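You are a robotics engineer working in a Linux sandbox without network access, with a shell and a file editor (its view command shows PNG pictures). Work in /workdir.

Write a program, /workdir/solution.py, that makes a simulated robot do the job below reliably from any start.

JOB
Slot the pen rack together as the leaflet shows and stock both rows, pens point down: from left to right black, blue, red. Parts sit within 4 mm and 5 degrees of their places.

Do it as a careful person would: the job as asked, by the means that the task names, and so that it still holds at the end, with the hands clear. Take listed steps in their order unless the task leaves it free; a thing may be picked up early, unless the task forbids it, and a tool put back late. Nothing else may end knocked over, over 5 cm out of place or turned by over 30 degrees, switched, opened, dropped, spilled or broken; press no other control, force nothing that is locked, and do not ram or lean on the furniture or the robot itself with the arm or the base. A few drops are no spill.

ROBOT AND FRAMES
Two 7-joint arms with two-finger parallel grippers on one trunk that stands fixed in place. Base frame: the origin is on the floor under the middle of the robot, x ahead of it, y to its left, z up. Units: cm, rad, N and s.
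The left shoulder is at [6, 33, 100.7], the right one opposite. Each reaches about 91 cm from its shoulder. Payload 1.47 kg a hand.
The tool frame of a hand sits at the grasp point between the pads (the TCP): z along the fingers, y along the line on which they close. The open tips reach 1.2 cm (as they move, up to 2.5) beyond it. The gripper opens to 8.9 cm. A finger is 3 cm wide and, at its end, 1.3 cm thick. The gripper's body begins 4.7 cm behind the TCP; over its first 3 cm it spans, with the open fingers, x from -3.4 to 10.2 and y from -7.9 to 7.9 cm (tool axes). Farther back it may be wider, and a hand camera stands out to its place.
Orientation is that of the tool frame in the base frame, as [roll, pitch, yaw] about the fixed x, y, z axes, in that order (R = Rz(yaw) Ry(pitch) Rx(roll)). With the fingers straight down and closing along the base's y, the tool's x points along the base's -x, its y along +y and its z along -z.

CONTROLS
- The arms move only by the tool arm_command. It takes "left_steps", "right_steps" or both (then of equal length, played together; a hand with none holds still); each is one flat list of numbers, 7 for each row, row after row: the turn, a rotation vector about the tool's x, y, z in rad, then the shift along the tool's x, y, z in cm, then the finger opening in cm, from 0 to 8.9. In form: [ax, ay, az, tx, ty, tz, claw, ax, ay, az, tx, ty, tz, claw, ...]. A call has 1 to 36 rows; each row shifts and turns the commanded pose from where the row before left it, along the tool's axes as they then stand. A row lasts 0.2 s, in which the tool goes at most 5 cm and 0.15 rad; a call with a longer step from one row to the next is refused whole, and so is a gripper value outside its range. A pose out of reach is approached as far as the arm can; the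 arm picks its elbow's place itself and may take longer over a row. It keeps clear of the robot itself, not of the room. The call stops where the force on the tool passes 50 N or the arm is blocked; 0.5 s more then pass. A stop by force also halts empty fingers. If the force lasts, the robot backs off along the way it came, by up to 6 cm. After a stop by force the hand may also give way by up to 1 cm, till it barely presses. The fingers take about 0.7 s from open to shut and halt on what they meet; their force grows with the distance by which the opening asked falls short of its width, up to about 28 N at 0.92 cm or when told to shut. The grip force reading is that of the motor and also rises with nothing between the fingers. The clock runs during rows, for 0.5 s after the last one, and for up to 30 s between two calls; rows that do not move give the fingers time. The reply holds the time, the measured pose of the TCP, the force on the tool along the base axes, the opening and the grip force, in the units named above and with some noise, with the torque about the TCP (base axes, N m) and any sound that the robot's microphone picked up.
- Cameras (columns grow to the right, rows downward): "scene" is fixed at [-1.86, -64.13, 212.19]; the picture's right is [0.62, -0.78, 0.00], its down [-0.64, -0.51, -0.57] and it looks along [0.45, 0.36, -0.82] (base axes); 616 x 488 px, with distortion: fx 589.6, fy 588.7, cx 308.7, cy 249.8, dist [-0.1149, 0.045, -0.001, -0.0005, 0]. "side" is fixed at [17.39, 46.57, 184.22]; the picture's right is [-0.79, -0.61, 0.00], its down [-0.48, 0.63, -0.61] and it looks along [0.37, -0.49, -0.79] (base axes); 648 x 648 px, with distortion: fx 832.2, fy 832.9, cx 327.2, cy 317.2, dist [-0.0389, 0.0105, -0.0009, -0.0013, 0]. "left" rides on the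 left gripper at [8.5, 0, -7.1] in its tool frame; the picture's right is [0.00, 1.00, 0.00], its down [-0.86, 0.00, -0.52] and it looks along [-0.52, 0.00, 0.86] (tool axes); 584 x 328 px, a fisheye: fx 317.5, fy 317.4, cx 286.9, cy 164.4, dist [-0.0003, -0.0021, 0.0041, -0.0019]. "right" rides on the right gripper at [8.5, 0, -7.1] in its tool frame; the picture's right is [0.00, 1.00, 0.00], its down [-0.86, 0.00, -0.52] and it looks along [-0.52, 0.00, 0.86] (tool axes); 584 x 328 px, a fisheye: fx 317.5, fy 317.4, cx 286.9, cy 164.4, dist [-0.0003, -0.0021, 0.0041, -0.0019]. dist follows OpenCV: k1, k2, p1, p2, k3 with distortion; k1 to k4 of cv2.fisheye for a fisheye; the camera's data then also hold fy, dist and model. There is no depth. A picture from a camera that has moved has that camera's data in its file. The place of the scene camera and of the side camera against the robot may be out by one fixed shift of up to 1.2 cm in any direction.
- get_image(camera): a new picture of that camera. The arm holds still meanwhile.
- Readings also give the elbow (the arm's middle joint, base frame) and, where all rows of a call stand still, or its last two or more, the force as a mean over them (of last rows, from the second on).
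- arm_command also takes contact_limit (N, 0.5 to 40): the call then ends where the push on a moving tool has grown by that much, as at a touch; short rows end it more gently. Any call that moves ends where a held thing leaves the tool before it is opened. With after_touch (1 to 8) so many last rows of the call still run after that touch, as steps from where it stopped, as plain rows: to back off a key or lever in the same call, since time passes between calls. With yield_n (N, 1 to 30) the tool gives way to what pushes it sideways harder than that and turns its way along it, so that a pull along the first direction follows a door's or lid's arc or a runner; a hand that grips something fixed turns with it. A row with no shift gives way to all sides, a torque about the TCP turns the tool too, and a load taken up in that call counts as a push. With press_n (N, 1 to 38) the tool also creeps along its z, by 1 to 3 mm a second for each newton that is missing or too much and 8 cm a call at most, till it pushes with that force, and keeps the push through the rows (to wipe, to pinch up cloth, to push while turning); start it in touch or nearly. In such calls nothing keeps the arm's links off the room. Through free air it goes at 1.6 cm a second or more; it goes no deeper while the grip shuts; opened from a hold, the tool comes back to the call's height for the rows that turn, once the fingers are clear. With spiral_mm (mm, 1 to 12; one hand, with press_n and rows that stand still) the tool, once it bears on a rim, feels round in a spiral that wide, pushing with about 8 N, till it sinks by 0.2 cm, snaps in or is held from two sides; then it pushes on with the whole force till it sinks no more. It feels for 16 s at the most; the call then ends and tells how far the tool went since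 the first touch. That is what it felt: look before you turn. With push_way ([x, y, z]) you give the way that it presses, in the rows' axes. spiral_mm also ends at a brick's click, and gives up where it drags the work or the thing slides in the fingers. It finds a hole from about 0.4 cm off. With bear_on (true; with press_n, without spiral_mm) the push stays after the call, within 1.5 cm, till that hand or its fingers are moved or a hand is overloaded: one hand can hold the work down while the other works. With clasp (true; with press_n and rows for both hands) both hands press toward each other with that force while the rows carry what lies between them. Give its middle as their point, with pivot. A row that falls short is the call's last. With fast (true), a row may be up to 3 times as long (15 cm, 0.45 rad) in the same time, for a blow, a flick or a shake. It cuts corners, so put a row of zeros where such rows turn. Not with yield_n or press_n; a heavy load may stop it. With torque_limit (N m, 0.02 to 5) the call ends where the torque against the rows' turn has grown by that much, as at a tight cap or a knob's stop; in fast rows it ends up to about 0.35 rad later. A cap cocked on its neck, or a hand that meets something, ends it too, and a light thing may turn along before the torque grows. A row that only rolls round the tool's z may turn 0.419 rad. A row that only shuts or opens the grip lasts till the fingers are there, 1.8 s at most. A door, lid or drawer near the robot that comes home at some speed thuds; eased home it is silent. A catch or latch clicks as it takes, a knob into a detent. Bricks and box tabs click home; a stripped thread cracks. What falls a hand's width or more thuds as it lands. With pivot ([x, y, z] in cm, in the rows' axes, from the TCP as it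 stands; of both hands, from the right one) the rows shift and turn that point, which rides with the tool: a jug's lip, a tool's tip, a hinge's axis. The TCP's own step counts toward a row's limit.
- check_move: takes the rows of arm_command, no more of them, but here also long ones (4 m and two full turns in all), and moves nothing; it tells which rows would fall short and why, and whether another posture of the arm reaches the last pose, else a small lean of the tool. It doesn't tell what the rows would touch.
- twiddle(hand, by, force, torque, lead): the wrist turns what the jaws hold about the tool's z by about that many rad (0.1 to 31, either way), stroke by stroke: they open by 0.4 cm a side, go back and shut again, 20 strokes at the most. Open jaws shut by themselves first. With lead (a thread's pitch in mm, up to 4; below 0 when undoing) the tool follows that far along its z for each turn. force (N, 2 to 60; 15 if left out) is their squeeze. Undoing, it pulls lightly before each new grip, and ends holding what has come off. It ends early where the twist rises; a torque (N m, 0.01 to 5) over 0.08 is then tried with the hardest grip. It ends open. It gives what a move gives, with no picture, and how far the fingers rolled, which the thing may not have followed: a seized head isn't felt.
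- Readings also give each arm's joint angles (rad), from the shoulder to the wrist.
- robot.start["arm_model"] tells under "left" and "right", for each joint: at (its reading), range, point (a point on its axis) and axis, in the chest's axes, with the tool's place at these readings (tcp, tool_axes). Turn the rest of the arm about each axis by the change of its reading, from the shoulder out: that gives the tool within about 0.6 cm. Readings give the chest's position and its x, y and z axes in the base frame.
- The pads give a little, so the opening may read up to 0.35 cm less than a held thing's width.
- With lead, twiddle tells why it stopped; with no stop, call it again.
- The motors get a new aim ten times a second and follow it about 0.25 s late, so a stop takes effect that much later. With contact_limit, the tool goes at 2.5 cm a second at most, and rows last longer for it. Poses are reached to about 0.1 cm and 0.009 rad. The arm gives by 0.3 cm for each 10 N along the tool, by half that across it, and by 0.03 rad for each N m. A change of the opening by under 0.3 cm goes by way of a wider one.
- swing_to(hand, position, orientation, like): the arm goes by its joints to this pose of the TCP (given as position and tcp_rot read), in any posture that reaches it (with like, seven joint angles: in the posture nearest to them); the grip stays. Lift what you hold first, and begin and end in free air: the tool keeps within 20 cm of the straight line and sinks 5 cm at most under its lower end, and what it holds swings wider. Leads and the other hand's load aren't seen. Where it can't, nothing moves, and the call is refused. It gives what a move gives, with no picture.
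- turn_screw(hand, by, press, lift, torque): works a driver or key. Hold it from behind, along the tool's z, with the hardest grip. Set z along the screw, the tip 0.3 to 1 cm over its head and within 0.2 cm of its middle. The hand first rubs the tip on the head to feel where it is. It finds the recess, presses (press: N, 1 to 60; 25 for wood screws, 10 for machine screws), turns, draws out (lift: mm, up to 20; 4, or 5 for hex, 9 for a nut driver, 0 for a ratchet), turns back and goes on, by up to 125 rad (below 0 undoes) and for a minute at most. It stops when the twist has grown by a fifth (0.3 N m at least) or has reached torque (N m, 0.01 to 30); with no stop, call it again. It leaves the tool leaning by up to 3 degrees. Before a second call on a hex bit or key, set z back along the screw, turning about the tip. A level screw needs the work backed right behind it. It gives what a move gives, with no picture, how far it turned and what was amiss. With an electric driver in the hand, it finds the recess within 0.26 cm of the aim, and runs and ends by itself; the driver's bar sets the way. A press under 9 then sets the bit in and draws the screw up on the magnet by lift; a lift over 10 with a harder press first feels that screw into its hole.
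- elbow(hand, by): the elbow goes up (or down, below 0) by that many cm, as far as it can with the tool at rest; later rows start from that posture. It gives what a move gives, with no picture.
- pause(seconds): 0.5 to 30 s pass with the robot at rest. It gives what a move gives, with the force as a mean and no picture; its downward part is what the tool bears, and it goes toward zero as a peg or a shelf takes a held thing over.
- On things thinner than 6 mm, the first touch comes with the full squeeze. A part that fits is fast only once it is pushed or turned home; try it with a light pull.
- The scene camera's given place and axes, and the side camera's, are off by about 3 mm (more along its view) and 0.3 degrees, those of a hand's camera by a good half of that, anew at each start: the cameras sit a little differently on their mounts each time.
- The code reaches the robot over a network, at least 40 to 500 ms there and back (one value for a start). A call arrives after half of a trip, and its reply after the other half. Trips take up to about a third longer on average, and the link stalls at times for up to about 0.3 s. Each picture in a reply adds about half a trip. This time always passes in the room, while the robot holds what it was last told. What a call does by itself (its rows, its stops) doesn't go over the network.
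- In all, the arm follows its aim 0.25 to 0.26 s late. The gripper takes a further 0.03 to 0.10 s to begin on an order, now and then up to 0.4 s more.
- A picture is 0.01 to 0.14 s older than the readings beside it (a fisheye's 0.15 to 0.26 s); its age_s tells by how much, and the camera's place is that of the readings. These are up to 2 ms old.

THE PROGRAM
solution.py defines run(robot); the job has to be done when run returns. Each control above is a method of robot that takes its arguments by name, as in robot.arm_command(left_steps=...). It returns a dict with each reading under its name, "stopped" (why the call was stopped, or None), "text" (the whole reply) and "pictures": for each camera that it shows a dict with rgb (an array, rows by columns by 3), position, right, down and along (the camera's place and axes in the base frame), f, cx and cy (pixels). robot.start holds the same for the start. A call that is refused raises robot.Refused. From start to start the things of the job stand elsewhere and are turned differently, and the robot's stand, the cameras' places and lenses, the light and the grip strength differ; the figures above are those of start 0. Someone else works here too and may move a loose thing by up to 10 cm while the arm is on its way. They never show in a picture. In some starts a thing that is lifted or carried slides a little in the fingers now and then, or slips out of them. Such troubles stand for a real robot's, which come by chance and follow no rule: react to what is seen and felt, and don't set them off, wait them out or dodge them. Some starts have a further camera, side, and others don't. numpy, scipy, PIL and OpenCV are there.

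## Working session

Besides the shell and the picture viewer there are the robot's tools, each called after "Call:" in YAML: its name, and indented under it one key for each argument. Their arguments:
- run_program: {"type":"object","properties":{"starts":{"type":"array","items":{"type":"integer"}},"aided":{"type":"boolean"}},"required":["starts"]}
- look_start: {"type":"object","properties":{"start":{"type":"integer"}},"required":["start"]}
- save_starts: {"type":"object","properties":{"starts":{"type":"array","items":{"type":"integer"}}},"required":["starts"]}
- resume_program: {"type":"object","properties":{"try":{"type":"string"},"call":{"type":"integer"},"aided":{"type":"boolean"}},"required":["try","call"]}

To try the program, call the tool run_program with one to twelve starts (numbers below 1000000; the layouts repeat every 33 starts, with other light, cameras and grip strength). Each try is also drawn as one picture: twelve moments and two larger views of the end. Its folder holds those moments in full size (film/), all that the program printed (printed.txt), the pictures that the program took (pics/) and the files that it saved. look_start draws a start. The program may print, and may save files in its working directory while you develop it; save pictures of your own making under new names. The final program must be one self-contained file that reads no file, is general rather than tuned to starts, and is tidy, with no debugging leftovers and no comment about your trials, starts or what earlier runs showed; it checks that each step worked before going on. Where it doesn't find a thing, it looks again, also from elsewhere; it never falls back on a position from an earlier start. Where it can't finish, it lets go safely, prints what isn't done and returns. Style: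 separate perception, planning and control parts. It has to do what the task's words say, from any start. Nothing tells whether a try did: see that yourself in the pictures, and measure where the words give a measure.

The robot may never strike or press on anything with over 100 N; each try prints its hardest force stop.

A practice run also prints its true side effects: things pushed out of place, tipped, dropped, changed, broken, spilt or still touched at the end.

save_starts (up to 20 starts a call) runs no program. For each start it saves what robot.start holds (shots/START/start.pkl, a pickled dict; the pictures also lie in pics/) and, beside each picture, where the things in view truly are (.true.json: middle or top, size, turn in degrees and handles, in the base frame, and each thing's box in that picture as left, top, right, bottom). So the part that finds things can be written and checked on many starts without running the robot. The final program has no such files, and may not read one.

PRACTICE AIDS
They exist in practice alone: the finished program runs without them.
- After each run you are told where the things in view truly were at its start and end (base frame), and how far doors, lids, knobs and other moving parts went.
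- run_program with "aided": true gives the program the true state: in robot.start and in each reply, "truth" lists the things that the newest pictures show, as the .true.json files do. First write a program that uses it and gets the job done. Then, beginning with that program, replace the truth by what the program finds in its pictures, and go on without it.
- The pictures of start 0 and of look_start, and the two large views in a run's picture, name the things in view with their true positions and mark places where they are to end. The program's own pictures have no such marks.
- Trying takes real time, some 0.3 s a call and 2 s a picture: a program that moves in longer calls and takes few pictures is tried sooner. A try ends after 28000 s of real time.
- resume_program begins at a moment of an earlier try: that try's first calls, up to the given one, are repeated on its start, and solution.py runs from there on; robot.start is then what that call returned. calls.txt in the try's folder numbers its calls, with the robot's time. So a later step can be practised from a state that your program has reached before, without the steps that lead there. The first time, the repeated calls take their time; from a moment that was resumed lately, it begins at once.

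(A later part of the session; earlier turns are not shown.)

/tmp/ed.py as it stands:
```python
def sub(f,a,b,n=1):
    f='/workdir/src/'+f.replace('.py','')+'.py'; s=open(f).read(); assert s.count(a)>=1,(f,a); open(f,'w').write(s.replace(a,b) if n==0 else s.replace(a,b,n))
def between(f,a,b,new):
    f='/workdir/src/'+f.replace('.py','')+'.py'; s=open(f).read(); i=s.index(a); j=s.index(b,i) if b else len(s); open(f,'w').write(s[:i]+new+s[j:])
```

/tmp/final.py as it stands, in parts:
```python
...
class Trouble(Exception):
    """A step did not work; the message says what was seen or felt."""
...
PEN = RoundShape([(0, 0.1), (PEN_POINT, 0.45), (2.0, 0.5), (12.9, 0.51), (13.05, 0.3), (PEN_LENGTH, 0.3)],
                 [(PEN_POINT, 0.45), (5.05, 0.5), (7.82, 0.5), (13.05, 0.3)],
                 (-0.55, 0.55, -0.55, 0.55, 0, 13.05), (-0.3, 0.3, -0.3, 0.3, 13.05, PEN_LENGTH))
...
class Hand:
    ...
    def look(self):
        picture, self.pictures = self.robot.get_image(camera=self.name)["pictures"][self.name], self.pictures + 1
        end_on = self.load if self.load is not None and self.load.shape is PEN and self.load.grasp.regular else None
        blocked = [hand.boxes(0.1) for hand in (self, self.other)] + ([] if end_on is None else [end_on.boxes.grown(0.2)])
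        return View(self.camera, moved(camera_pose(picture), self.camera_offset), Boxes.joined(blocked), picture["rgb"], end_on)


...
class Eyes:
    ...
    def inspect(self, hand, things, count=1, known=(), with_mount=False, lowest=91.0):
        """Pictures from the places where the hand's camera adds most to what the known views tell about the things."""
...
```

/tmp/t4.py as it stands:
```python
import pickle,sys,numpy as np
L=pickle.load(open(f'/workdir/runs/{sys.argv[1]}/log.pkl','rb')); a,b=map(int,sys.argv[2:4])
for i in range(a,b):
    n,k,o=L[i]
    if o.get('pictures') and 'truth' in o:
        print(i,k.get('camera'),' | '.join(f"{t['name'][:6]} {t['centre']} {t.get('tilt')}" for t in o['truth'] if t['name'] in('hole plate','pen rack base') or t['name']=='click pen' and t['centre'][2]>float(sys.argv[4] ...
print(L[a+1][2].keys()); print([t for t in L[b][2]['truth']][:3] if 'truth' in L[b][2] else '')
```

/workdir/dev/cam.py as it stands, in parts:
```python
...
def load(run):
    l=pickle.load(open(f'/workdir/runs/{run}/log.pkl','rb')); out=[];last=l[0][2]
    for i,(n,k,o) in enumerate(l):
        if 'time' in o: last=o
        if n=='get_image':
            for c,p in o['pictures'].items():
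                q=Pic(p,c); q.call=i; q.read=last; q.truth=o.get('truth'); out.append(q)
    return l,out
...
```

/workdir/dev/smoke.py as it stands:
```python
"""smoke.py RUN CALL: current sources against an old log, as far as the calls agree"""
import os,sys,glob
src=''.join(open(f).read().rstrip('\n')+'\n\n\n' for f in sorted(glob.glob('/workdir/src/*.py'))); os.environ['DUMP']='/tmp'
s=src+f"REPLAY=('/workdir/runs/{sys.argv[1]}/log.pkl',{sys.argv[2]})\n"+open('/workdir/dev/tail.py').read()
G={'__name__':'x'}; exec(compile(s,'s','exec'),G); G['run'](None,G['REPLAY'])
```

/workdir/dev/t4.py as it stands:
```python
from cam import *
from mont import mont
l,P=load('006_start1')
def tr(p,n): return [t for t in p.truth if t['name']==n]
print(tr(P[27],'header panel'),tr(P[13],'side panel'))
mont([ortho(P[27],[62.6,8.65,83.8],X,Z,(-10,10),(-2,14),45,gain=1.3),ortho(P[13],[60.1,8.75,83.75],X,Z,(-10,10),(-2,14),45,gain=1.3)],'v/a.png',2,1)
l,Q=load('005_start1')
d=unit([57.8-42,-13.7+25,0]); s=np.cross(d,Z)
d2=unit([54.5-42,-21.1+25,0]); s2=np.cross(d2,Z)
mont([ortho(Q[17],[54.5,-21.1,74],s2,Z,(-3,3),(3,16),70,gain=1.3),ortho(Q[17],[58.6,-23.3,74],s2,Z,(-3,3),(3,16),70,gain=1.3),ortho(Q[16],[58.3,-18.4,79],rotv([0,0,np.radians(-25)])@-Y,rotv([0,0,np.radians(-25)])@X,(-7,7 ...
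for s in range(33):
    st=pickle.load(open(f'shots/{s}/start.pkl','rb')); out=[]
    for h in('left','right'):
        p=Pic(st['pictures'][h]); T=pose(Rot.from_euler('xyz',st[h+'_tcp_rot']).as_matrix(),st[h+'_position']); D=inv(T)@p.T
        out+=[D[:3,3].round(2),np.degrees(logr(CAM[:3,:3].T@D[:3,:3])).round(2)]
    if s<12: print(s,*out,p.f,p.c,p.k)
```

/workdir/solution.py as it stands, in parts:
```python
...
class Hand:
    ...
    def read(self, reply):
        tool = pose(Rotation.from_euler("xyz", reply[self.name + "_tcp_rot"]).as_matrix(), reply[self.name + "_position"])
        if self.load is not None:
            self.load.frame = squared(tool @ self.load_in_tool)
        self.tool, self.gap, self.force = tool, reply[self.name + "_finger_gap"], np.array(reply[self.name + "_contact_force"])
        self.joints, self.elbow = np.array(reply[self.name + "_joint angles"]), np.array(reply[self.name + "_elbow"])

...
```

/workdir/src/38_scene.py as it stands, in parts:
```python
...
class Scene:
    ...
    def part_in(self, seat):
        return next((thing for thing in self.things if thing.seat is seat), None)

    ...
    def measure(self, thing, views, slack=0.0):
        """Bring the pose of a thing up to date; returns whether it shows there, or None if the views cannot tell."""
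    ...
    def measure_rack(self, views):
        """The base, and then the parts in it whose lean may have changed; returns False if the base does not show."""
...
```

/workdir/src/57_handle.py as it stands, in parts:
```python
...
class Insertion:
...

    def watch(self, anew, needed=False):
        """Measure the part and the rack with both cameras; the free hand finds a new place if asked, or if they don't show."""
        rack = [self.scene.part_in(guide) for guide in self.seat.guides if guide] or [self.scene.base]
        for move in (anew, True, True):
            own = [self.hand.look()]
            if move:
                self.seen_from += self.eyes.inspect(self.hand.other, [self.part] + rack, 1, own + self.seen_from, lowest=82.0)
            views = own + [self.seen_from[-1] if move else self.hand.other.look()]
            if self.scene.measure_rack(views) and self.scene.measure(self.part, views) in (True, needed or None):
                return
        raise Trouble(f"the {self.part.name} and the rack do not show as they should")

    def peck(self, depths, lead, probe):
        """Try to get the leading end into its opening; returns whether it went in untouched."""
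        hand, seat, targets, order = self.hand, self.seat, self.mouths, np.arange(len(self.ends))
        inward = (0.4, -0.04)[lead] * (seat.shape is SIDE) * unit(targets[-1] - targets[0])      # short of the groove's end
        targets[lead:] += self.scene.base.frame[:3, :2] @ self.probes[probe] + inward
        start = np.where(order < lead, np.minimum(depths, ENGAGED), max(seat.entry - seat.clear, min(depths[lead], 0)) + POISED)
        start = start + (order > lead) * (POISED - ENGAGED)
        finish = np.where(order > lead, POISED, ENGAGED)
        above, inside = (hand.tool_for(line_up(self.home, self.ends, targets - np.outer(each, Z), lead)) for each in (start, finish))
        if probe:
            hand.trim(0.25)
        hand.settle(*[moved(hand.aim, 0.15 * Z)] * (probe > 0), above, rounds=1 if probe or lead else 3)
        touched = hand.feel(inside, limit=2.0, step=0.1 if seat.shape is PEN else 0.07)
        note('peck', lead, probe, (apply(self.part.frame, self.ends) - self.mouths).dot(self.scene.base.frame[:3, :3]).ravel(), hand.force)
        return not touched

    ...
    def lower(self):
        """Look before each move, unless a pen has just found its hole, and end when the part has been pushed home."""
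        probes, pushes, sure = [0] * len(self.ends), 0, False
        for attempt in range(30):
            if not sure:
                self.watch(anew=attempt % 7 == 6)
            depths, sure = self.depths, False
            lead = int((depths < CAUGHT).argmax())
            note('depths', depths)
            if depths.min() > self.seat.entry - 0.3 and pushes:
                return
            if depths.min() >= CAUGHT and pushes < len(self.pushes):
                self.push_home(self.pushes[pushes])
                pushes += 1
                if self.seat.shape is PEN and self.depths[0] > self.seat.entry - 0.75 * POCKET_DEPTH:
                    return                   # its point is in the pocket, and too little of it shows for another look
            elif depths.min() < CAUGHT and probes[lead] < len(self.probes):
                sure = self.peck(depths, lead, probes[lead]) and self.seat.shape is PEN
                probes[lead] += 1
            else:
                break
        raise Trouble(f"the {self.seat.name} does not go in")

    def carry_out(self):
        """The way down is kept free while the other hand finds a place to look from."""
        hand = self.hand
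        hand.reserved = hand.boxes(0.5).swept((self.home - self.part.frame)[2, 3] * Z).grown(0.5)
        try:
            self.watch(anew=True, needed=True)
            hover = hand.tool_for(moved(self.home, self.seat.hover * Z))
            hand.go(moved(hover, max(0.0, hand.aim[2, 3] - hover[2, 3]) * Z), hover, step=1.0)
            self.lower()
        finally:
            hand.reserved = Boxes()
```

```bash
cd /workdir; for r in 025_start21 026_start50 027_start63 029_start73; do grep -n "hand.feel(inside" runs/$r/solution.py; done; python3 - <<'E'
import glob,re,numpy as np
np.set_printoptions(precision=2,suppress=True,linewidth=200)
for g in ('024*','025*','026*','027*','029*'):
    R=[]
    for d in sorted(glob.glob('runs/'+g)):
        try: N=open(d+'/notes.txt').read().split('\n')
        except: continue
        on=False; first=True
        for l in N:
            if '] gripped' in l: first=True
            if 'SEATED header' in l: on=True
            if on and 'peck 0 0' in l and first:
                first=False
                a=re.findall(r'\[([^\]]*)\]',l)
                R.append([*np.array(a[1].split(),float),*np.array(a[2].split(),float)])
    R=np.array(R); print(g,len(R)); 
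    if len(R): print(np.sort(R[:,2])); print(R[np.argsort(R[:,2])][:8])
E
```

```text
2435:        hand.feel(inside, limit=2.0, step=0.25 if seat.shape is PEN else 0.07)
2519:        hand.feel(inside, limit=2.0, step=0.25 if seat.shape is PEN else 0.07)
2575:        hand.feel(inside, limit=2.0, step=0.1 if seat.shape is PEN else 0.07)
2594:        touched = hand.feel(inside, limit=2.0, step=0.1 if seat.shape is PEN else 0.07)
024* 0
025* 65
[-0.75 -0.7  -0.7  -0.7  -0.69 -0.69 -0.69 -0.69 -0.68 -0.68 -0.67 -0.67 -0.66 -0.66 -0.66 -0.66 -0.66 -0.65 -0.65 -0.65 -0.64 -0.64 -0.64 -0.64 -0.64 -0.63 -0.63 -0.62 -0.61 -0.61 -0.6  -0.6  -0.6
 -0.6  -0.6  -0.6  -0.6  -0.59 -0.59 -0.58 -0.58 -0.58 -0.58 -0.58 -0.58 -0.57 -0.56 -0.56 -0.56 -0.56 -0.56 -0.55 -0.55 -0.55 -0.54 -0.54 -0.54 -0.54 -0.54 -0.53 -0.52 -0.51 -0.51 -0.5  -0.49]
[[-0.02  0.07 -0.75 -0.5  -0.2   1.  ]
 [ 0.03 -0.06 -0.7   0.2   0.3  -0.5 ]
 [-0.02 -0.01 -0.7  -0.2  -0.6   0.5 ]
 [-0.05  0.1  -0.7  -0.3  -0.5   0.3 ]
 [ 0.03 -0.02 -0.69  0.   -0.1   0.1 ]
 [ 0.05 -0.04 -0.69 -0.3  -1.2   0.2 ]
 [-0.15 -0.03 -0.69  0.3  -0.5  -1.  ]
 [-0.02  0.01 -0.69  0.1  -0.1   0.  ]]
026* 43
[-0.73 -0.72 -0.7  -0.7  -0.69 -0.69 -0.68 -0.67 -0.67 -0.66 -0.66 -0.66 -0.65 -0.65 -0.65 -0.64 -0.64 -0.64 -0.64 -0.62 -0.61 -0.61 -0.6  -0.6  -0.6  -0.6  -0.59 -0.59 -0.59 -0.58 -0.57 -0.57 -0.57
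 -0.57 -0.56 -0.55 -0.54 -0.54 -0.54 -0.53 -0.52 -0.52 -0.  ]
[[ 0.02 -0.07 -0.73 -0.6  -0.5  -0.2 ]
 [ 0.06  0.07 -0.72 -0.4  -0.4   0.2 ]
 [ 0.03  0.06 -0.7   0.   -0.2  -0.8 ]
 [-0.02  0.   -0.7  -0.2   0.5  -0.1 ]
 [-0.03  0.03 -0.69  0.    0.7  -0.4 ]
 [-0.   -0.13 -0.69  0.2   0.8  -0.4 ]
 [ 0.05  0.01 -0.68  0.2   0.1  -0.1 ]
 [-0.    0.02 -0.67 -0.7   0.1  -0.3 ]]
027* 57
[-0.8  -0.78 -0.77 -0.75 -0.74 -0.73 -0.73 -0.73 -0.73 -0.73 -0.73 -0.72 -0.71 -0.71 -0.7  -0.7  -0.69 -0.68 -0.68 -0.68 -0.67 -0.67 -0.65 -0.64 -0.64 -0.63 -0.63 -0.62 -0.61 -0.6  -0.57 -0.55 -0.55
 -0.55 -0.54 -0.53 -0.52 -0.52 -0.51 -0.51 -0.5  -0.5  -0.49 -0.49 -0.49 -0.49 -0.48 -0.47 -0.47 -0.46 -0.4  -0.37  0.04  0.06  0.09  0.1   0.16]
[[-0.11 -0.01 -0.8   0.2  -1.   -0.4 ]
 [-0.01  0.05 -0.78 -0.5   0.   -0.1 ]
 [ 0.02 -0.02 -0.77  0.2  -0.1   0.3 ]
 [-0.07  0.03 -0.75  0.1  -0.3   0.4 ]
 [-0.02 -0.   -0.74  0.    0.6   0.6 ]
 [ 0.08 -0.04 -0.73  0.1  -0.1  -0.5 ]
 [ 0.03 -0.07 -0.73 -0.5   0.3   0.2 ]
 [ 0.05 -0.   -0.73  0.3   0.9  -0.6 ]]
029* 61
[-0.87 -0.84 -0.81 -0.79 -0.77 -0.75 -0.71 -0.71 -0.71 -0.7  -0.68 -0.68 -0.68 -0.67 -0.66 -0.65 -0.64 -0.63 -0.62 -0.61 -0.6  -0.59 -0.59 -0.59 -0.56 -0.56 -0.56 -0.55 -0.55 -0.52 -0.52 -0.51 -0.51
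 -0.51 -0.51 -0.5  -0.49 -0.49 -0.48 -0.48 -0.46 -0.46 -0.15 -0.05  0.04  0.07  0.07  0.08  0.08  0.08  0.08  0.1   0.1   0.11  0.12  0.14  0.17  0.17  0.18  0.18  1.06]
[[-0.07  0.03 -0.87  0.   -0.3   0.  ]
 [ 0.05 -0.02 -0.84  0.    0.4   0.2 ]
 [-0.01  0.02 -0.81 -0.4   0.3   0.3 ]
 [-0.06 -0.03 -0.79 -0.2  -0.1  -0.3 ]
 [-0.19 -0.06 -0.77  1.4   0.3  -0.4 ]
 [ 0.15  0.04 -0.75 -0.3  -0.4  -0.9 ]
 [ 0.07  0.03 -0.71 -0.1  -0.2  -0.4 ]
 [-0.11 -0.02 -0.71 -0.4  -1.1  -1.1 ]]
```

```bash
cd /workdir; cat src/46_grasp.py | sed -n 1,150p
```

```text
# ======================================================================
# Planning: grasps
# ======================================================================

PAD = np.array(list(itertools.product(np.arange(-1.4, 1.5, 0.2), [0], np.arange(-0.6, 2.3, 0.2))))      # points between the pads
BRUSH = 0.4                                  # how far the hand's boxes, which are on the large side, may overlap a thing
RISE = {SIDE: 3.5, HEADER: 3.0, PLATE: 2.5, PEN: 6.0}        # the stroke that frees a part from its stand


class Grasp:
    """A tool pose in a thing's axes, the opening on the way in, the width held, and how awkward it is.

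    The pinch is the frame, in the tool's axes, about which the thing could swivel between the pads; its z runs down the thing.
    A regular grasp comes from the thing's top and can take it to its seat. A makeshift one comes
    from the direction given as its approach, and goes deeper than its pose where there is room.
    """

    def __init__(self, tool, opening, width, cost, pinch=(0, 0, 1.2), approach=None, deeper=0.0):
        self.tool, self.opening, self.width, self.cost, self.deeper = tool, opening, width, cost, deeper
        self.regular, self.approach = approach is None, Z if approach is None else approach
        self.pinch = shift(*pinch) @ spin(Y, heading(-tool[2, 2::-2]))

    def stroke(self, length):
        """Tool poses from the grasp back along its approach."""
        return np.array([moved(self.tool, far * self.approach) for far in np.linspace(0, length, 2 + int(length / 2.5))])

    def clears(self, shape):
        """Whether the open hand keeps off the thing itself."""
        hand = Boxes.joined([finger_boxes(self.opening), PALM.grown(0.35)]).placed(moved(self.tool, -self.deeper * self.approach))
        return shape.boxes.gaps(hand.frames, hand.halves).min() > 0.1


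def panel_grasps(shape, spots, azimuths, tilts, opening):
    """Pinches of an upright panel from above; broad, deep ones over its middle are best."""
    grasps = []
    for spot, azimuth, tilt in itertools.product(spots, azimuths, tilts):
        tool = hand_pose(spot, azimuth, tilt)
        touching = PAD[shape.boxes.holds(apply(tool, PAD))]
        if len(touching) > 40:
            pinch, higher = touching.mean(0), shape.boxes.holds(apply(tool, PAD) + SLIDE * Z)
            breadth, lever = np.linalg.norm(touching - pinch, axis=1).mean(), np.linalg.norm((apply(tool, pinch) - shape.middle)[:2])
            grasps.append(Grasp(tool, opening, SHEET, abs(tilt) / 80 + lever / 7 + 0.5 * (1 - len(touching) / len(PAD))
                                + max(0, 1.1 - breadth) + 0.6 * max(0, 0.6 - higher.mean()), pinch))
    return [grasp for grasp in grasps if grasp.clears(shape)]


def plate_grasps():
    """Pinches of a level plate with the lower corners of the fingertips, from hole to hole or from a hole to an end."""
    near, far, end = COLUMN_Y[0] - HOLE / 2, COLUMN_Y[0] + HOLE / 2, PLATE_LENGTH / 2
    spans = [(-near, near, 0.0), (HOLE / 2, near, 0.3), (far, end, 0.6), (HOLE / 2, end, 0.5)]
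    grasps = []
    for (low, high, cost), side, azimuth, tilt in itertools.product(spans, (1, -1), (0, 180), np.arange(17.5, 58, 2.5)):
        width, sine, cosine = high - low, math.sin(math.radians(tilt)), math.cos(math.radians(tilt))
        chord = min(HOLE - 0.16, 0.45 / (sine * cosine))             # of the corner, where it enters the hole
        corner = (shift(0, side * (low + high) / 2, SHEET / 2 - chord * sine * cosine) @ spin(Z, azimuth)
                  @ shift(chord * (sine * sine - 0.5), 0, 0) @ hand_pose((0, 0, 0), 0, tilt))
        tip = fingertip(width)
        grasps.append(Grasp(corner @ shift(1.5, 0, -tip), width + HOLE - FINGER, width, cost + abs(tilt - 32) / 50, (-1.3, 0, tip - 0.2)))
    return grasps


def rim_grasps(shape, plane):
    """Shallow pinches of a flat part from all round its rim; the y axis of the plane stands on its faces."""
    grasps, depths = [], np.arange(-14, 0, 0.2)
    for angle, aside in itertools.product(range(0, 360, 15), np.arange(-9, 9.1, 1.5)):
        lane = shift(*shape.middle) @ plane @ spin(Y, angle) @ shift(aside)
        touching = shape.boxes.holds(apply(lane, (PAD + depths[:, None, None] * Z).reshape(-1, 3))).reshape(len(depths), -1)
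        for first in np.flatnonzero(touching.sum(1) > 55)[:1]:
            tool, pinch = lane @ shift(0, 0, depths[first]), PAD[touching[first]].mean(0)
            cost = 0.2 + np.linalg.norm(apply(tool, pinch) - shape.middle) / 25
            grasps += [Grasp(tool @ spin(Z, roll), 1.7, SHEET, cost, apply(spin(Z, roll), pinch), -lane[:3, 2], 1.2) for roll in (0, 180)]
    return grasps


def edge_grasps(spots, bite):
    """Pinches across a lying thing with the very fingertips.

    Each spot is a frame on the face that lies up, with the jaws closing along its y, and the width and the cost there.
    """
    grasps = []
    for (spot, width, cost), azimuth, tilt, play in itertools.product(spots, (0, 180), (0, 15, -15, 30, -30, 45, -45, 55), (1.4, 0.7)):
        corner = np.array([-1.5 * np.sign(tilt), 0, fingertip(width)])
        tool = spot @ hand_pose((0, 0, -bite), azimuth, tilt) @ shift(*-corner)
        grasps.append(Grasp(tool, width + play, width, cost + abs(tilt) / 90 + (1.4 - play) / 3, corner - 0.2 * Z, spot[:3, 2], 0.9))
    return grasps


GRASPS = {
    SIDE: panel_grasps(SIDE, [(x, 0, z) for x in (0.4, 1.2, 2.2, 3.2, 4.2) for z in (8.3, 8.8, 9.3, 10.3, 11.0, 11.6, 12.4)],
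                       (0, 180), range(-35, 36, 5), 2.4),
    HEADER: panel_grasps(HEADER, [(0, y, z) for y in np.arange(-4.5, 4.6, 1.5) for z in (9.4, 10.3, 11.3, 12.4)],
                         (90, -90), range(-45, 46, 5), 6.0),
    PLATE: plate_grasps(),
    PEN: [Grasp(hand_pose((0, 0, z), 0, tilt) @ shift(0, 0, -1.3), 2.1, 1.1, abs(tilt - 10) / 100 + (z - 9.4) / 4)
          for z in (9.4, 10.3, 11.2, 12.2) for tilt in range(-40, 51, 5)],
}


@functools.cache
def makeshift_grasps(shape):
    """Grasps for a part that lies or leans where it fell."""
    if shape is PEN:
        spots = [(shift(0.5, 0, z) @ spin(Y, 90), 1.1, abs(z - 5) / 8) for z in (2.8, 4.0, 5.2, 6.5, 8.0, 9.5, 11.0, 12.3)]
        grasps = edge_grasps(spots, 0.7)
    elif shape is PLATE:
        spots = [(shift(0, y, SHEET / 2) @ spin(Z, 90), PLATE_WIDTH, 0.3 - abs(y) / 25) for y in np.arange(-7.2, 7.3, 1.8)]
        grasps = edge_grasps(spots, 0.3) + rim_grasps(shape, spin(X, 90))
    elif shape is SIDE:
        low, post = SHOULDER_Z[0], SIDE_LENGTH / 2 - RISER_X
        spans = [(ROW_X[0], (low + TAB_HEIGHT) / 2, 0, low + TAB_HEIGHT, 0.0), (-6.45, low / 2, 0, low, 0.3),
                 (RISER_X + post / 2, 11.6, 90, post, 0.4)]
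        spots = [(shift(x, 0, z) @ spin(X, face) @ shift(0, 0, SHEET / 2) @ spin(Z, azimuth), width, cost)
                 for x, z, azimuth, width, cost in spans for face in (90, -90)]
        grasps = edge_grasps(spots, 0.3) + rim_grasps(shape, np.eye(4))
    else:
        grasps = rim_grasps(shape, spin(Z, 90))
    return [grasp for grasp in grasps if grasp.clears(shape)]


def ways_to_take(part):
    """Turns of a part as it is gripped, each with its cost: a plate looks the same on both faces and a pen all round,
    though a fallen one is best pinched level, and the closing fingers stand the header up in its slot or lean it over."""
    if part.shape is HEADER and part.carrier is not None:
        straight = pose(part.frame[:3, :3].T @ upright(part.frame)[:3, :3])
        return [(straight @ spin(Y, lean), abs(lean) / 8) for lean in (0, -2, -4, 2, 4)]
    if part.shape is PLATE:
        return [(spin(Y, angle), 0.0) for angle in (0, 180)]
    turns = [spin(Z, angle) for angle in SPINS[part.shape]]
    return [(turn, 6 * abs((part.frame @ turn)[2, 1]) * (part.astray and part.shape is PEN)) for turn in turns]


def with_spins(shape, frames):
    return np.array([frame @ spin(Z, angle) for frame in frames for angle in SPINS[shape]])


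def rate_strokes(hand, grasps, frames, length, obstacles, lift=None):
    """How well each grasp suits each of the frames, all along its approach and after a lift: grasps by frames.

    As a last resort the hand may brush against things, but the fingertips must stay above the table.
    """
    ratings = np.zeros((len(grasps), len(frames)))
    for opening in {grasp.opening for grasp in grasps}:
        chosen = [index for index, grasp in enumerate(grasps) if grasp.opening == opening]
        tools = np.array([frames[:, None] @ grasps[index].stroke(length) for index in chosen])
        if lift is not None:
            tools = np.concatenate([tools, shift(*lift / 2) @ tools[:, :, :1], shift(*lift) @ tools[:, :, :1]], 2)
        room, posture = Body(hand.shoulder, opening).assess(tools, obstacles)
        upward = tools.reshape(-1, 4, 4)[:, 2]
        tips = upward @ (0, 0, fingertip(opening), 1) - abs(upward) @ (1.5, opening / 2 + FINGER, 0, 0)
        merit = np.minimum(room, 1.2) + posture.ease + np.where(room < 0.05, 4 * room - 2.5, 0)
```

```bash
cd /workdir; cat dev/tail.py | head -120; python3 - <<'E'
import pickle
L=pickle.load(open('runs/029_start73/log.pkl','rb'))
print(len(L))
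for e in L[200:206]:
    print(e[0], {k:(len(v) if hasattr(v,'__len__') else v) for k,v in e[1].items()}, [k for k in e[2].keys()][:30] if isinstance(e[2],dict) else type(e[2]))
E
```

```text
# ---------------------------------------------------------------- development harness
import pickle, time, sys, traceback, os
np.set_printoptions(precision=2, suppress=True, linewidth=170)
class EndOfLog(BaseException): pass
CPU_CAP=globals().get('CPU_CAP',750); CPU0=[0]
class Recorder:
    def __init__(s, robot, replay=None, upto=0):
        s.robot=robot; s.Refused=robot.Refused if robot else type('Refused',(Exception,),{})
        s.old=pickle.load(open(replay,'rb'))[:upto+1] if replay else []
        s.start=s.old[0][2] if s.old else robot.start
        s.log=[('start',{},s.start)]; s.time=0; s.truth=s.start.get('truth')
    def __getattr__(s,n):
        def f(**k):
            i=len(s.log)
            if s.robot is not None and time.process_time()-CPU0[0]>CPU_CAP: raise EndOfLog('cpu cap')
            if i<len(s.old):
                m,k0,o=s.old[i]
                if m!=n or k0.keys()!=k.keys(): raise EndOfLog(f'replay differs at {i}: {m} {list(k0)} vs {n} {list(k)}')
                if 'refused' in o: s.log.append((n,k,o)); raise s.Refused(o['refused'])
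            else:
                if s.robot is None: raise EndOfLog('end')
                try: o=getattr(s.robot,n)(**k)
                except s.Refused as e:
                    s.log.append((n,k,{'refused':str(e)})); raise
            s.log.append((n,k,o)); s.time=o.get('time',s.time)
            if 'truth' in o: s.truth=o['truth']
            return o
        return f
REC=None
NOTES=None
def note(*a):
    print(f'[{len(REC.log)-1} {REC.time:.0f}s]',*a,file=NOTES or sys.stdout,flush=True)
def rpy(F): return np.r_[F[:3,3],Rotation.from_matrix(F[:3,:3]).as_euler('xyz',degrees=True)]
def tw(F): t=as_twist(F); return np.r_[t[:3],np.degrees(t[3:])]
def extra(o): return ' | '.join(l for l in o['text'].split('\n') if not l.startswith(('left_','right_','time','chest','left joints','right joints')))[:400]
_call=Hand.call
def call(self,control,**k):
    o=_call(self,control,**k); opts={a:b for a,b in k.items() if not a.endswith('_steps') and control=='arm_command'}
    if opts or o.get('stopped') or extra(o) or VERBOSE: note(self.name[0],control[:5],opts,self.tool[:3,3],'F',self.force,'gap',self.gap,extra(o))
    return o
Hand.call=call
_view_init=View.__init__
def view_init(s,camera,given,blocked,rgb=None,blind_to=None):
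    _view_init(s,camera,given,blocked,rgb,blind_to); s.rgb=rgb
    if rgb is not None and SEARCHING: SEARCHING[-1].append((s.camera,s.given,s.blocked,rgb))
SEARCHING=[]
View.__init__=view_init
def plain_scene(S):
    def t(x): return dict(name=x.name,frame=x.frame.copy(),carrier=x.carrier and x.carrier.name,place=x.place,colour=x.colour,astray=x.astray,seat=x.seat and x.seat.name)
    return dict(things=[t(x) for x in S.things],gone=[t(x) for x in S.gone],inland=S.inland)
_search=Eyes.search
def search(E,kind,views):
    d=dict(kind=(NAMES[kind[0]],kind[1]),before=plain_scene(E.scene),first=len(views)); r=None; SEARCHING.append([(v.camera,v.given,v.blocked,v.rgb) for v in views])
    try:
        r=_search(E,kind,views); return r
    finally:
        views=SEARCHING.pop()
        d.update(result=r,after=plain_scene(E.scene),truths={i:o['truth'] for i,(_,_,o) in list(enumerate(REC.log))[-150:] if 'truth' in o and o.get('pictures')},
          start={h.name:{k:v for k,v in REC.start['pictures'][h.name].items() if k!='truth'} for h in E.hands},cams={h.name:(h.camera.error,h.camera.gains) for h in E.hands},
          views=[(next(h.name for h in E.hands if h.camera is c),g,b.frames,b.halves,cv2.imencode('.png',np.asarray(rgb,np.uint8))[1]) for c,g,b,rgb in views])
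        pickle.dump(d,open(os.path.join(os.environ.get('DUMP','.'),f'search_{len(REC.log)-1:04d}.pkl'),'wb'))
Eyes.search=search
VERBOSE=False
_run=globals().get('main_run') or run
def run(robot,replay=REPLAY):
    global REC,NOTES
    if robot: NOTES=open('notes.txt','w')
    REC=Recorder(robot,*replay); t=CPU0[0]=time.process_time()
    try: _run(REC)
    except EndOfLog as e: print('ENDOFLOG',e)
    except Exception: traceback.print_exc(file=NOTES or sys.stdout); print(traceback.format_exc()[-300:])
    finally:
        note('cpu',round(time.process_time()-t),'rss',__import__('resource').getrusage(0).ru_maxrss//1024)
        if robot: pickle.dump(REC.log,open('log.pkl','wb'))
def slant(vector): return math.degrees(math.acos(np.clip(unit(vector)[2], -1, 1)))
def wrap(degrees): return (degrees + 180) % 360 - 180
501
check_move {'right_steps': 21} ['stopped', 'text', 'every row is in reach', 'truth', 'pictures']
arm_command {'right_steps': 105} ['stopped', 'text', 'time', 'left_position', 'left_tcp_rot', 'left_contact_force', 'left_mean force', 'left_moment', 'left_finger_gap', 'left_finger_force', 'left_joint angles', 'left_elbow', 'right_position', 'right_tcp_rot', 'right_contact_force', 'right_mean force', 'right_moment', 'right_finger_gap', 'right_finger_force', 'right_joint angles', 'right_elbow', "right joints allow a turn about the tool's z of", 'chest position', 'chest axes', 'truth', 'pictures']
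get_image {'camera': 5} ['stopped', 'text', 'taken', 'truth', 'pictures']
check_move {'left_steps': 14} ['stopped', 'text', 'every row is in reach', 'truth', 'pictures']
arm_command {'left_steps': 189} ['stopped', 'text', 'time', 'left_position', 'left_tcp_rot', 'left_contact_force', 'left_mean force', 'left_moment', 'left_finger_gap', 'left_finger_force', 'left_joint angles', 'left_elbow', 'right_position', 'right_tcp_rot', 'right_contact_force', 'right_mean force', 'right_moment', 'right_finger_gap', 'right_finger_force', 'right_joint angles', 'right_elbow', "left joints allow a turn about the tool's z of", 'chest position', 'chest axes', 'truth', 'pictures']
get_image {'camera': 4} ['stopped', 'text', 'taken', 'truth', 'pictures']
```

```bash
cd /workdir; cat > dev/armerr.py <<'E'
import sys,glob,pickle,numpy as np,gc
from scipy.spatial.transform import Rotation as Ro
np.set_printoptions(precision=3,suppress=True,linewidth=170)
def P(o,h):
    F=np.eye(4); F[:3,:3]=Ro.from_euler('xyz',o[h+'_tcp_rot']).as_matrix(); F[:3,3]=o[h+'_position']; return F
out=[]
for g in sys.argv[1:]:
  for d in sorted(glob.glob('/workdir/runs/'+g)):
    try: L=pickle.load(open(d+'/log.pkl','rb'))
    except Exception: continue
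    last=L[0][2]
    for i,(n,k,o) in enumerate(L):
        if 'left_position' not in o: continue
        if n=='arm_command':
            h='left' if 'left_steps' in k else 'right'; rows=np.array(k[h+'_steps']).reshape(-1,7)
            out.append(dict(run=d[-11:],i=i,h=h,rows=rows,A=P(last,h),B=P(o,h),stopped=o['stopped'],lim=k.get('contact_limit'),t0=last['time'],t1=o['time'],F=o[h+'_contact_force'],gap=o[h+'_finger_gap'],oA=P(last,'left' if h=='right' else 'right'),oB=P(o,'left' if h=='right' else 'right')))
        elif n!='start': out.append(dict(run=d[-11:],i=i,h=k.get('hand'),other=n))
        last=o
    del L; gc.collect()
pickle.dump(out,open('/tmp/calls.pkl','wb')); print(len(out))
E
python3 dev/armerr.py '025*' '029*'; cat > /tmp/a1.py <<'E'
import pickle,numpy as np
from scipy.spatial.transform import Rotation as Ro
np.set_printoptions(precision=3,suppress=True,linewidth=170)
C=[c for c in pickle.load(open('/tmp/calls.pkl','rb')) if 'rows' in c and not c['stopped']]
def step(r):
    F=np.eye(4); F[:3,:3]=Ro.from_rotvec(r[:3]).as_matrix(); F[:3,3]=r[3:6]; return F
for c in C:
    G=c['A'].copy()
    for r in c['rows']: G=G@step(r)
    c['e']=np.r_[c['B'][:3,3]-G[:3,3],Ro.from_matrix(c['B'][:3,:3]@G[:3,:3].T).as_rotvec()*10]
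    c['n']=len(c['rows']); c['m']=(abs(c['rows'][:,:6]).sum(1)>1e-9).sum(); c['d']=np.linalg.norm(c['rows'][:,3:6],axis=1).sum()
def show(name,sel):
    E=np.array([c['e'] for c in C if sel(c)])
    if len(E)>5: print(name,len(E),'mean',np.median(E,0),'sd',1.48*np.median(abs(E-np.median(E,0)),0))
show('still',lambda c:c['m']==0)
for lo,hi in ((1,2),(3,5),(6,12),(13,20),(21,36)):
    show(f'lim {lo}-{hi}',lambda c:c['lim'] and lo<=c['m']<=hi)
    show(f'free small {lo}-{hi}',lambda c:not c['lim'] and lo<=c['m']<=hi and c['d']<4)
    show(f'free large {lo}-{hi}',lambda c:not c['lim'] and lo<=c['m']<=hi and c['d']>4)
E
python3 /tmp/a1.py
```

```text
7336
still 816 mean [0. 0. 0. 0. 0. 0.] sd [0.015 0.015 0.015 0.    0.    0.   ]
lim 1-2 6 mean [-0.065 -0.009  0.132 -0.014  0.023  0.003] sd [0.051 0.03  0.16  0.02  0.016 0.023]
free small 1-2 1344 mean [ 0.001 -0.    -0.     0.001 -0.    -0.001] sd [0.039 0.044 0.044 0.026 0.026 0.02 ]
free large 1-2 33 mean [-0.009  0.017  0.011 -0.003 -0.017 -0.004] sd [0.095 0.051 0.059 0.024 0.016 0.029]
lim 3-5 113 mean [-0.009 -0.007  0.005 -0.002  0.005  0.001] sd [0.047 0.045 0.07  0.015 0.02  0.015]
free small 3-5 673 mean [-0.002 -0.001  0.006  0.     0.     0.   ] sd [0.069 0.065 0.065 0.007 0.009 0.007]
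free large 3-5 422 mean [0.002 0.006 0.006 0.    0.    0.   ] sd [0.081 0.083 0.08  0.015 0.02  0.015]
lim 6-12 317 mean [0.004 0.002 0.001 0.    0.    0.   ] sd [0.057 0.058 0.078 0.014 0.015 0.011]
free small 6-12 29 mean [-0.008 -0.02  -0.025  0.     0.006 -0.001] sd [0.084 0.079 0.034 0.021 0.02  0.037]
free large 6-12 1453 mean [-0.007 -0.002 -0.     0.     0.     0.   ] sd [0.097 0.109 0.107 0.024 0.024 0.026]
lim 13-20 340 mean [-0.008  0.004 -0.003 -0.    -0.    -0.002] sd [0.074 0.069 0.072 0.015 0.018 0.013]
free small 13-20 6 mean [-0.034 -0.019 -0.021 -0.019  0.003  0.001] sd [0.115 0.121 0.066 0.035 0.026 0.038]
free large 13-20 667 mean [-0.008  0.006 -0.005  0.001 -0.003 -0.   ] sd [0.12  0.099 0.109 0.029 0.032 0.032]
lim 21-36 72 mean [-0.019 -0.013 -0.023  0.003  0.002 -0.002] sd [0.072 0.083 0.138 0.012 0.011 0.007]
free large 21-36 353 mean [-0.01  -0.006 -0.003 -0.001  0.001 -0.002] sd [0.095 0.093 0.107 0.031 0.036 0.032]
```

```bash
cd /workdir; grep -n "IN_HAND\|^SLIDE\|^SEATED\|^STORED\|^UNMOVED\|LOOSELY_HELD\|^LINKED\|^TIPPED" src/*; sed -n 1,40p src/35_find.py; grep -n "def plan_viewpoints" -A45 src/4*.py; python3 dev/penerr.py '029*' '025*'
```

```text
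src/35_find.py:14:UNMOVED = np.array([0.15, 0.15, 0.03, 0.002, 0.002, 0.015])      # the same, if nobody has touched it
src/35_find.py:15:IN_HAND = {SIDE: np.array([0.4, 0.04, 0.4, 0.006, 0.1, 0.006]), HEADER: np.array([0.4, 0.04, 0.4, 0.006, 0.1, 0.006]),
src/35_find.py:17:LOOSELY_HELD = np.array([0.5, 0.15, 0.5, 0.05, 0.2, 0.04])       # the same in a makeshift grasp
src/35_find.py:18:STORED = {SIDE: np.array([0.15, 0.15, 0.05, 0.05, 0.004, 0.015]), HEADER: np.array([0.15, 0.2, 0.05, 0.004, 0.05, 0.015]),
src/35_find.py:20:SEATED = {SIDE: np.array([0.06, 0.07, 0.05, 0.05, 0.004, 0.008]), HEADER: np.array([0.1, 0.35, 0.06, 0.006, 0.03, 0.01]),
src/35_find.py:22:TIPPED = 0.062                                                   # how far the side panels can lean in their grooves
src/35_find.py:23:LINKED = np.array([1, 1, 1, 0.2, 1, 1])                          # the share of that left to a side panel under a plate
src/38_scene.py:53:            return IN_HAND[self.shape] if self.grasp.regular else LOOSELY_HELD, self.frame @ self.grasp.tool @ self.grasp.pinch
src/45_plan.py:5:SLIDE = 1.8                                  # how far a carried thing may slide down in the fingers unnoticed
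# ======================================================================
# Perception: finding the things on the table
# ======================================================================

TABLE_Z = 74.0
WORK_AREA = ((42.0, 108.0), (-56.0, 64.0))
CELL = 0.5
SEEN = 0.45                                  # share of a thing's edges that must show for it to count as there
HARDLY_SEEN = 0.3                            # below this, even a part that is known to have gone home counts as absent
CLEARLY_SEEN = 0.7                           # the same for a lying plate, which half matches itself one hole further on

# How far a guess of a pose may be out: shifts in cm and turns in rad.
STANDING = np.array([1.0, 1.0, 0.03, 0.002, 0.002, 0.12])        # a thing on the table
UNMOVED = np.array([0.15, 0.15, 0.03, 0.002, 0.002, 0.015])      # the same, if nobody has touched it
IN_HAND = {SIDE: np.array([0.4, 0.04, 0.4, 0.006, 0.1, 0.006]), HEADER: np.array([0.4, 0.04, 0.4, 0.006, 0.1, 0.006]),
           PLATE: np.array([0.2, 0.04, 0.2, 0.012, 0.1, 0.012]), PEN: np.array([0.12, 0.1, 0.4, 0.01, 0.025, 0.01])}   # pinch's axes
LOOSELY_HELD = np.array([0.5, 0.15, 0.5, 0.05, 0.2, 0.04])       # the same in a makeshift grasp
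STORED = {SIDE: np.array([0.15, 0.15, 0.05, 0.05, 0.004, 0.015]), HEADER: np.array([0.15, 0.2, 0.05, 0.004, 0.05, 0.015]),
          PEN: np.array([0.2, 0.2, 0.1, 0.04, 0.04, 1e-4])}
SEATED = {SIDE: np.array([0.06, 0.07, 0.05, 0.05, 0.004, 0.008]), HEADER: np.array([0.1, 0.35, 0.06, 0.006, 0.03, 0.01]),
          PLATE: np.array([0.12, 0.35, 0.06, 0.006, 0.015, 0.012]), PEN: np.array([0.2, 0.2, 0.1, 0.09, 0.09, 1e-4])}
TIPPED = 0.062                                                   # how far the side panels can lean in their grooves
LINKED = np.array([1, 1, 1, 0.2, 1, 1])                          # the share of that left to a side panel under a plate
LEANING = {SIDE: np.eye(6)[3], HEADER: np.eye(6)[4]}             # the turn by which a panel leans in its slot
UNSEATED = np.array([0, 0, 0.25, 0.01, 0.01, 0])                 # more, where a part may not have gone home


def plan_grid(height):
    xs, ys = (np.arange(low, high, CELL) for low, high in WORK_AREA)
    return np.stack(np.meshgrid(xs, ys, [height], indexing="ij"), -1)[:, :, 0]


def plan_maps(views, colour, height, others):
    """Two maps of the level plane at a height: how much it looks like the colour, and whether it does in all views."""
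    grid = plan_grid(height)
    total, count, always = np.zeros(grid.shape[:2]), np.zeros(grid.shape[:2]), np.ones(grid.shape[:2])
    for view in views:
        seen = view.sees(grid.reshape(-1, 3), others).reshape(grid.shape[:2])
        labels = label(view.colours(view.project(grid)))
        total += seen * (labels[..., LABELS[colour]] - labels[..., LABELS["table"]] * (colour != "table"))
src/45_plan.py:96:def plan_viewpoints(body, camera, tool, targets, views, obstacles, with_mount, lowest):
src/45_plan.py-97-    """Tool poses, best first, from which a hand's camera adds most to what the views tell about the targets.
src/45_plan.py-98-
src/45_plan.py-99-    The targets map each thing to the boxes that may hide it.
src/45_plan.py-100-    """
src/45_plan.py-101-    centre, size = np.mean([thing.boxes.frames[:, :3, 3].mean(0) for thing in targets], 0), 6000
src/45_plan.py-102-    outward = unit(RANDOM.normal(size=(size, 3)))
src/45_plan.py-103-    outward[:, 2] = 0.25 + abs(outward[:, 2])
src/45_plan.py-104-    eyes = centre + unit(outward) * (15 + np.minimum(RANDOM.exponential(10, (size, 1)), 35))
src/45_plan.py-105-    along = unit(unit(centre - eyes) + 0.13 * RANDOM.normal(size=(size, 3)))
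src/45_plan.py-106-    tools = frames_from(unit(np.cross(along, RANDOM.normal(size=(size, 3)))), along, eyes) @ inverse(CAMERA)
src/45_plan.py-107-    posture = Posture(body.shoulder, tools)
src/45_plan.py-108-    easy = posture.feasible(2.0) & (abs(posture.roll) < 2.3) & (abs(posture.twist) < 1.5)
src/45_plan.py-109-    tools = tools[easy & (tools[:, 2, 2] < -0.3) & (tools[:, 2, 3] > lowest)][:1200]
src/45_plan.py-110-    tools = tools[body.assess(tools, obstacles)[0] > 2.0][:130]
src/45_plan.py-111-    doubts = np.array([gap_between(tool, option) @ np.array([0.01, 0.004]) for option in tools])
src/45_plan.py-112-    for thing, others in targets.items():
src/45_plan.py-113-        known = np.diag(np.concatenate([thing.doubt[0]] + [MOUNT_SPREAD] * with_mount) ** -2.0)
src/45_plan.py-114-        known = known + sum(view_information(view, thing, others, with_mount) for view in views)
src/45_plan.py-115-        floor = np.diag(np.tile(np.repeat([0.012, 0.0008], 3), 1 + with_mount) ** 2)      # no picture does better
src/45_plan.py-116-        for index, option in enumerate(tools):
src/45_plan.py-117-            gain = view_information(View(camera, option @ CAMERA, body.hand.placed(option)), thing, others, with_mount)
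src/45_plan.py-118-            doubts[index] += np.linalg.slogdet(np.linalg.inv(known + gain) + floor)[1] * (1 + (thing.grasp is not None))
src/45_plan.py-119-    return tools[np.argsort(doubts)]
src/45_plan.py-120-
src/45_plan.py-121-
029* 61 fail 19 pen [0.03 0.03 0.02] [0.05 0.09 0.07] plate [-0.01 -0.02  0.05] [0.04 0.06 0.05] rel [0.05 0.04] [0.07 0.1 ] peck [-0.02  0.  ] [0.09 0.08]
 fails [[-0.06, -0.18], [-0.2, -0.29], [0.2, -0.22], [-0.09, -0.18], [-0.09, -0.21], [-0.15, -0.19], [-0.02, -0.21], [-0.18, -0.22], [-0.18, -0.13], [-0.25, -0.01], [-0.02, -0.1], [-0.12, -0.27], [-0.1, -0.23], [0.07, 0.04], [-0.01, 0.11], [-0.18, 0.07], [0.01, 0.26], [-0.28, 0.07], [-0.34, 0.03]]
 worst ok [[-0.24, -0.16], [-0.21, -0.18], [-0.24, -0.02], [0.0, -0.23], [-0.0, 0.22], [-0.2, 0.06], [0.0, -0.2], [-0.18, 0.0], [-0.17, -0.06], [-0.17, -0.06], [-0.03, -0.16], [0.16, -0.03]]
025* 65 fail 0 pen [0.03 0.03 0.03] [0.07 0.09 0.06] plate [-0.02 -0.01  0.06] [0.04 0.04 0.04] rel [0.05 0.04] [0.06 0.1 ] peck [-0.   -0.01] [0.06 0.06]
 fails []
 worst ok [[-0.11, -0.39], [-0.29, -0.22], [-0.19, -0.17], [-0.18, -0.16], [-0.22, -0.1], [-0.2, 0.09], [0.04, -0.21], [-0.09, -0.19], [-0.2, -0.06], [0.04, 0.2], [-0.08, -0.18], [-0.19, -0.05]]
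```

```bash
cd /workdir; cp -r src /tmp/src_029; cat /tmp/ed.py; cat > /tmp/e1.py <<'E'
exec(open('/tmp/ed.py').read())
f='src/57_handle.py'
between(f,'    def watch(self, anew','    def peck(','''    def watch(self, stay, move, needed=False):
        """Measure the part and the rack with both cameras; the free one looks from where it is, from a new place, or both.

        If they don't show, it tries from elsewhere.
        """
        rack = [self.scene.part_in(guide) for guide in self.seat.guides if guide] or [self.scene.base]
        for stay, move in ((stay, move), (False, True), (False, True)):
            views = [hand.look() for hand in [self.hand] + [self.hand.other] * stay]
            if move:
                views += self.eyes.inspect(self.hand.other, [self.part] + rack, 1, views + self.seen_from * (not stay), lowest=82.0)
                self.seen_from.append(views[-1])
            if self.scene.measure_rack(views) and self.scene.measure(self.part, views) in (True, needed or None):
                return
        raise Trouble(f"the {self.part.name} and the rack do not show as they should")

''')
sub(f,'step=0.1 if seat.shape is PEN else 0.07','step=0.25 if seat.shape is PEN else 0.07')
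sub(f,'self.watch(anew=attempt % 7 == 6)','self.watch(stay=True, move=self.seat.shape is PEN or attempt % 7 == 6)      # a pen shows only to the free hand')
sub(f,'self.watch(anew=True, needed=True)','self.watch(stay=False, move=True, needed=True)')
E
python3 /tmp/e1.py; sed -n '/def watch/,/def peck/p' src/57_handle.py; sed -n 60,96p src/45_plan.py
```

```text
def sub(f,a,b,n=1):
    f='/workdir/src/'+f.replace('.py','')+'.py'; s=open(f).read(); assert s.count(a)>=1,(f,a); open(f,'w').write(s.replace(a,b) if n==0 else s.replace(a,b,n))
def between(f,a,b,new):
    f='/workdir/src/'+f.replace('.py','')+'.py'; s=open(f).read(); i=s.index(a); j=s.index(b,i) if b else len(s); open(f,'w').write(s[:i]+new+s[j:])
    def watch(self, anew, needed=False):
        """Measure the part and the rack with both cameras; the free hand finds a new place if asked, or if they don't show."""
        rack = [self.scene.part_in(guide) for guide in self.seat.guides if guide] or [self.scene.base]
        for move in (anew, True, True):
            own = [self.hand.look()]
            if move:
                self.seen_from += self.eyes.inspect(self.hand.other, [self.part] + rack, 1, own + self.seen_from, lowest=82.0)
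            views = own + [self.seen_from[-1] if move else self.hand.other.look()]
            if self.scene.measure_rack(views) and self.scene.measure(self.part, views) in (True, needed or None):
                return
        raise Trouble(f"the {self.part.name} and the rack do not show as they should")

    def peck(self, depths, lead, probe):
                before, path = dijkstra(costs, indices=0, return_predecessors=True)[1], [1]
                while before[path[0]] >= 0:
                    path.insert(0, before[path[0]])
                if path[0] != 0:
                    break
                blocked = next((leg for leg in sorted(map(sorted, zip(path, path[1:]))) if room_on(*leg) < margin), None)
                if blocked is None:
                    return list(nodes[path[1:]]), margin
                costs[blocked, blocked[::-1]] = 0
        raise Blocked("there is no free way for the arm")

    def improve(self, corners, margin, risk):
        """Shift corners at random, keeping each change that leaves the way free and lowers the risk summed along it."""
        def price(*poses):
            legs = [(np.linspace(a[:3, 3], b[:3, 3], 5), gap_between(a, b)) for a, b in zip(poses, poses[1:])]
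            return sum(risk(points).mean() * math.hypot(distance, 0.3 * angle) for points, (distance, angle) in legs)

        path = [self.ends[0]] + corners
        for spread in np.linspace(4.0, 0.8, 240) if len(path) > 2 else ():
            index = RANDOM.integers(1, len(path) - 1)
            before, old, after = path[index - 1:index + 2]
            between = line(before, after, 1e3, 15)
            new = pose(RANDOM.choice([old, RANDOM.choice(between)])[:3, :3], old[:3, 3] + spread * RANDOM.normal(size=3))
            if price(before, new, after) < price(before, old, after) and self.room_on(before, new) >= margin <= self.room_on(new, after):
                path[index] = new
        return path[1:]


def view_information(view, thing, others, with_mount):
    """What a picture from a view tells about the thing's pose, and about the camera's mount."""
    outline = Outline(view, thing.shape, thing.frame, others, stride=3)
    world, _, slopes = outline.linearise(thing.frame)
    rows = np.hstack([twist_slopes(world, slopes, thing.doubt[1])] + [-twist_slopes(world, slopes, view.pose)] * with_mount)
    return 3 * rows.T @ (rows * outline.weight[:, None])


def plan_viewpoints(body, camera, tool, targets, views, obstacles, with_mount, lowest):Traceback (most recent call last):
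  File "/tmp/e1.py", line 3, in <module>
    between(f,'    def watch(self, anew','    def peck(','''    def watch(self, stay, move, needed=False):
    ~~~~~~~^^^^^^^^^^^^^^^^^^^^^^^^^^^^^^^^^^^^^^^^^^^^^^^^^^^^^^^^^^^^^^^^^^^^^^^^^^^^^^^^^^^^^^^^^^^^^^^
            """Measure the part and the rack with both cameras; the free one looks from where it is, from a new place, or both.
            ^^^^^^^^^^^^^^^^^^^^^^^^^^^^^^^^^^^^^^^^^^^^^^^^^^^^^^^^^^^^^^^^^^^^^^^^^^^^^^^^^^^^^^^^^^^^^^^^^^^^^^^^^^^^^^^^^^^
    ...<12 lines>...
    
    
    ''')
    ^^^^
  File "<string>", line 4, in between
FileNotFoundError: [Errno 2] No such file or directory: '/workdir/src/src/57_handle.py'
```

```bash
cd /workdir; sed -i "s#f='src/57_handle.py'#f='57_handle'#" /tmp/e1.py; python3 /tmp/e1.py; sed -n '/def watch/,/def peck/p' src/57_handle.py; grep -n "self.watch" src/57_handle.py; python3 dev/build.py; OMP_NUM_THREADS=1 timeout 500 python3 dev/smoke.py 029_start73 330 | tail -5
```

```text
    def watch(self, stay, move, needed=False):
        """Measure the part and the rack with both cameras; the free one looks from where it is, from a new place, or both.

        If they don't show, it tries from elsewhere.
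        """
        rack = [self.scene.part_in(guide) for guide in self.seat.guides if guide] or [self.scene.base]
        for stay, move in ((stay, move), (False, True), (False, True)):
            views = [hand.look() for hand in [self.hand] + [self.hand.other] * stay]
            if move:
                views += self.eyes.inspect(self.hand.other, [self.part] + rack, 1, views + self.seen_from * (not stay), lowest=82.0)
                self.seen_from.append(views[-1])
            if self.scene.measure_rack(views) and self.scene.measure(self.part, views) in (True, needed or None):
                return
        raise Trouble(f"the {self.part.name} and the rack do not show as they should")

    def peck(self, depths, lead, probe):
218:                self.watch(stay=True, move=self.seat.shape is PEN or attempt % 7 == 6)      # a pen shows only to the free hand
241:            self.watch(stay=False, move=True, needed=True)
[293 496s] measure side panel [65.96  3.69 74.57 -0.08  0.05 -0.27] d [ 0.04 -0.03 -0.05  0.07  0.   -0.31] 91 121 0.72
[293 496s] measure side panel [65.97 -9.5  74.59  0.16 -0.04 -0.06] d [ 0.   -0.05  0.   -0.05 -0.05 -0.12] 33 44 0.67
[293 496s] measure pen [67.44 -6.58 87.91  0.4  -0.17  0.21] d [ 0.03  0.09 -0.05  0.2  -0.11  0.  ] 64 82 0.74
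ENDOFLOG replay differs at 297: arm_command ['right_steps'] vs check_move ['left_steps']
[296 499s] cpu 57 rss 284
```

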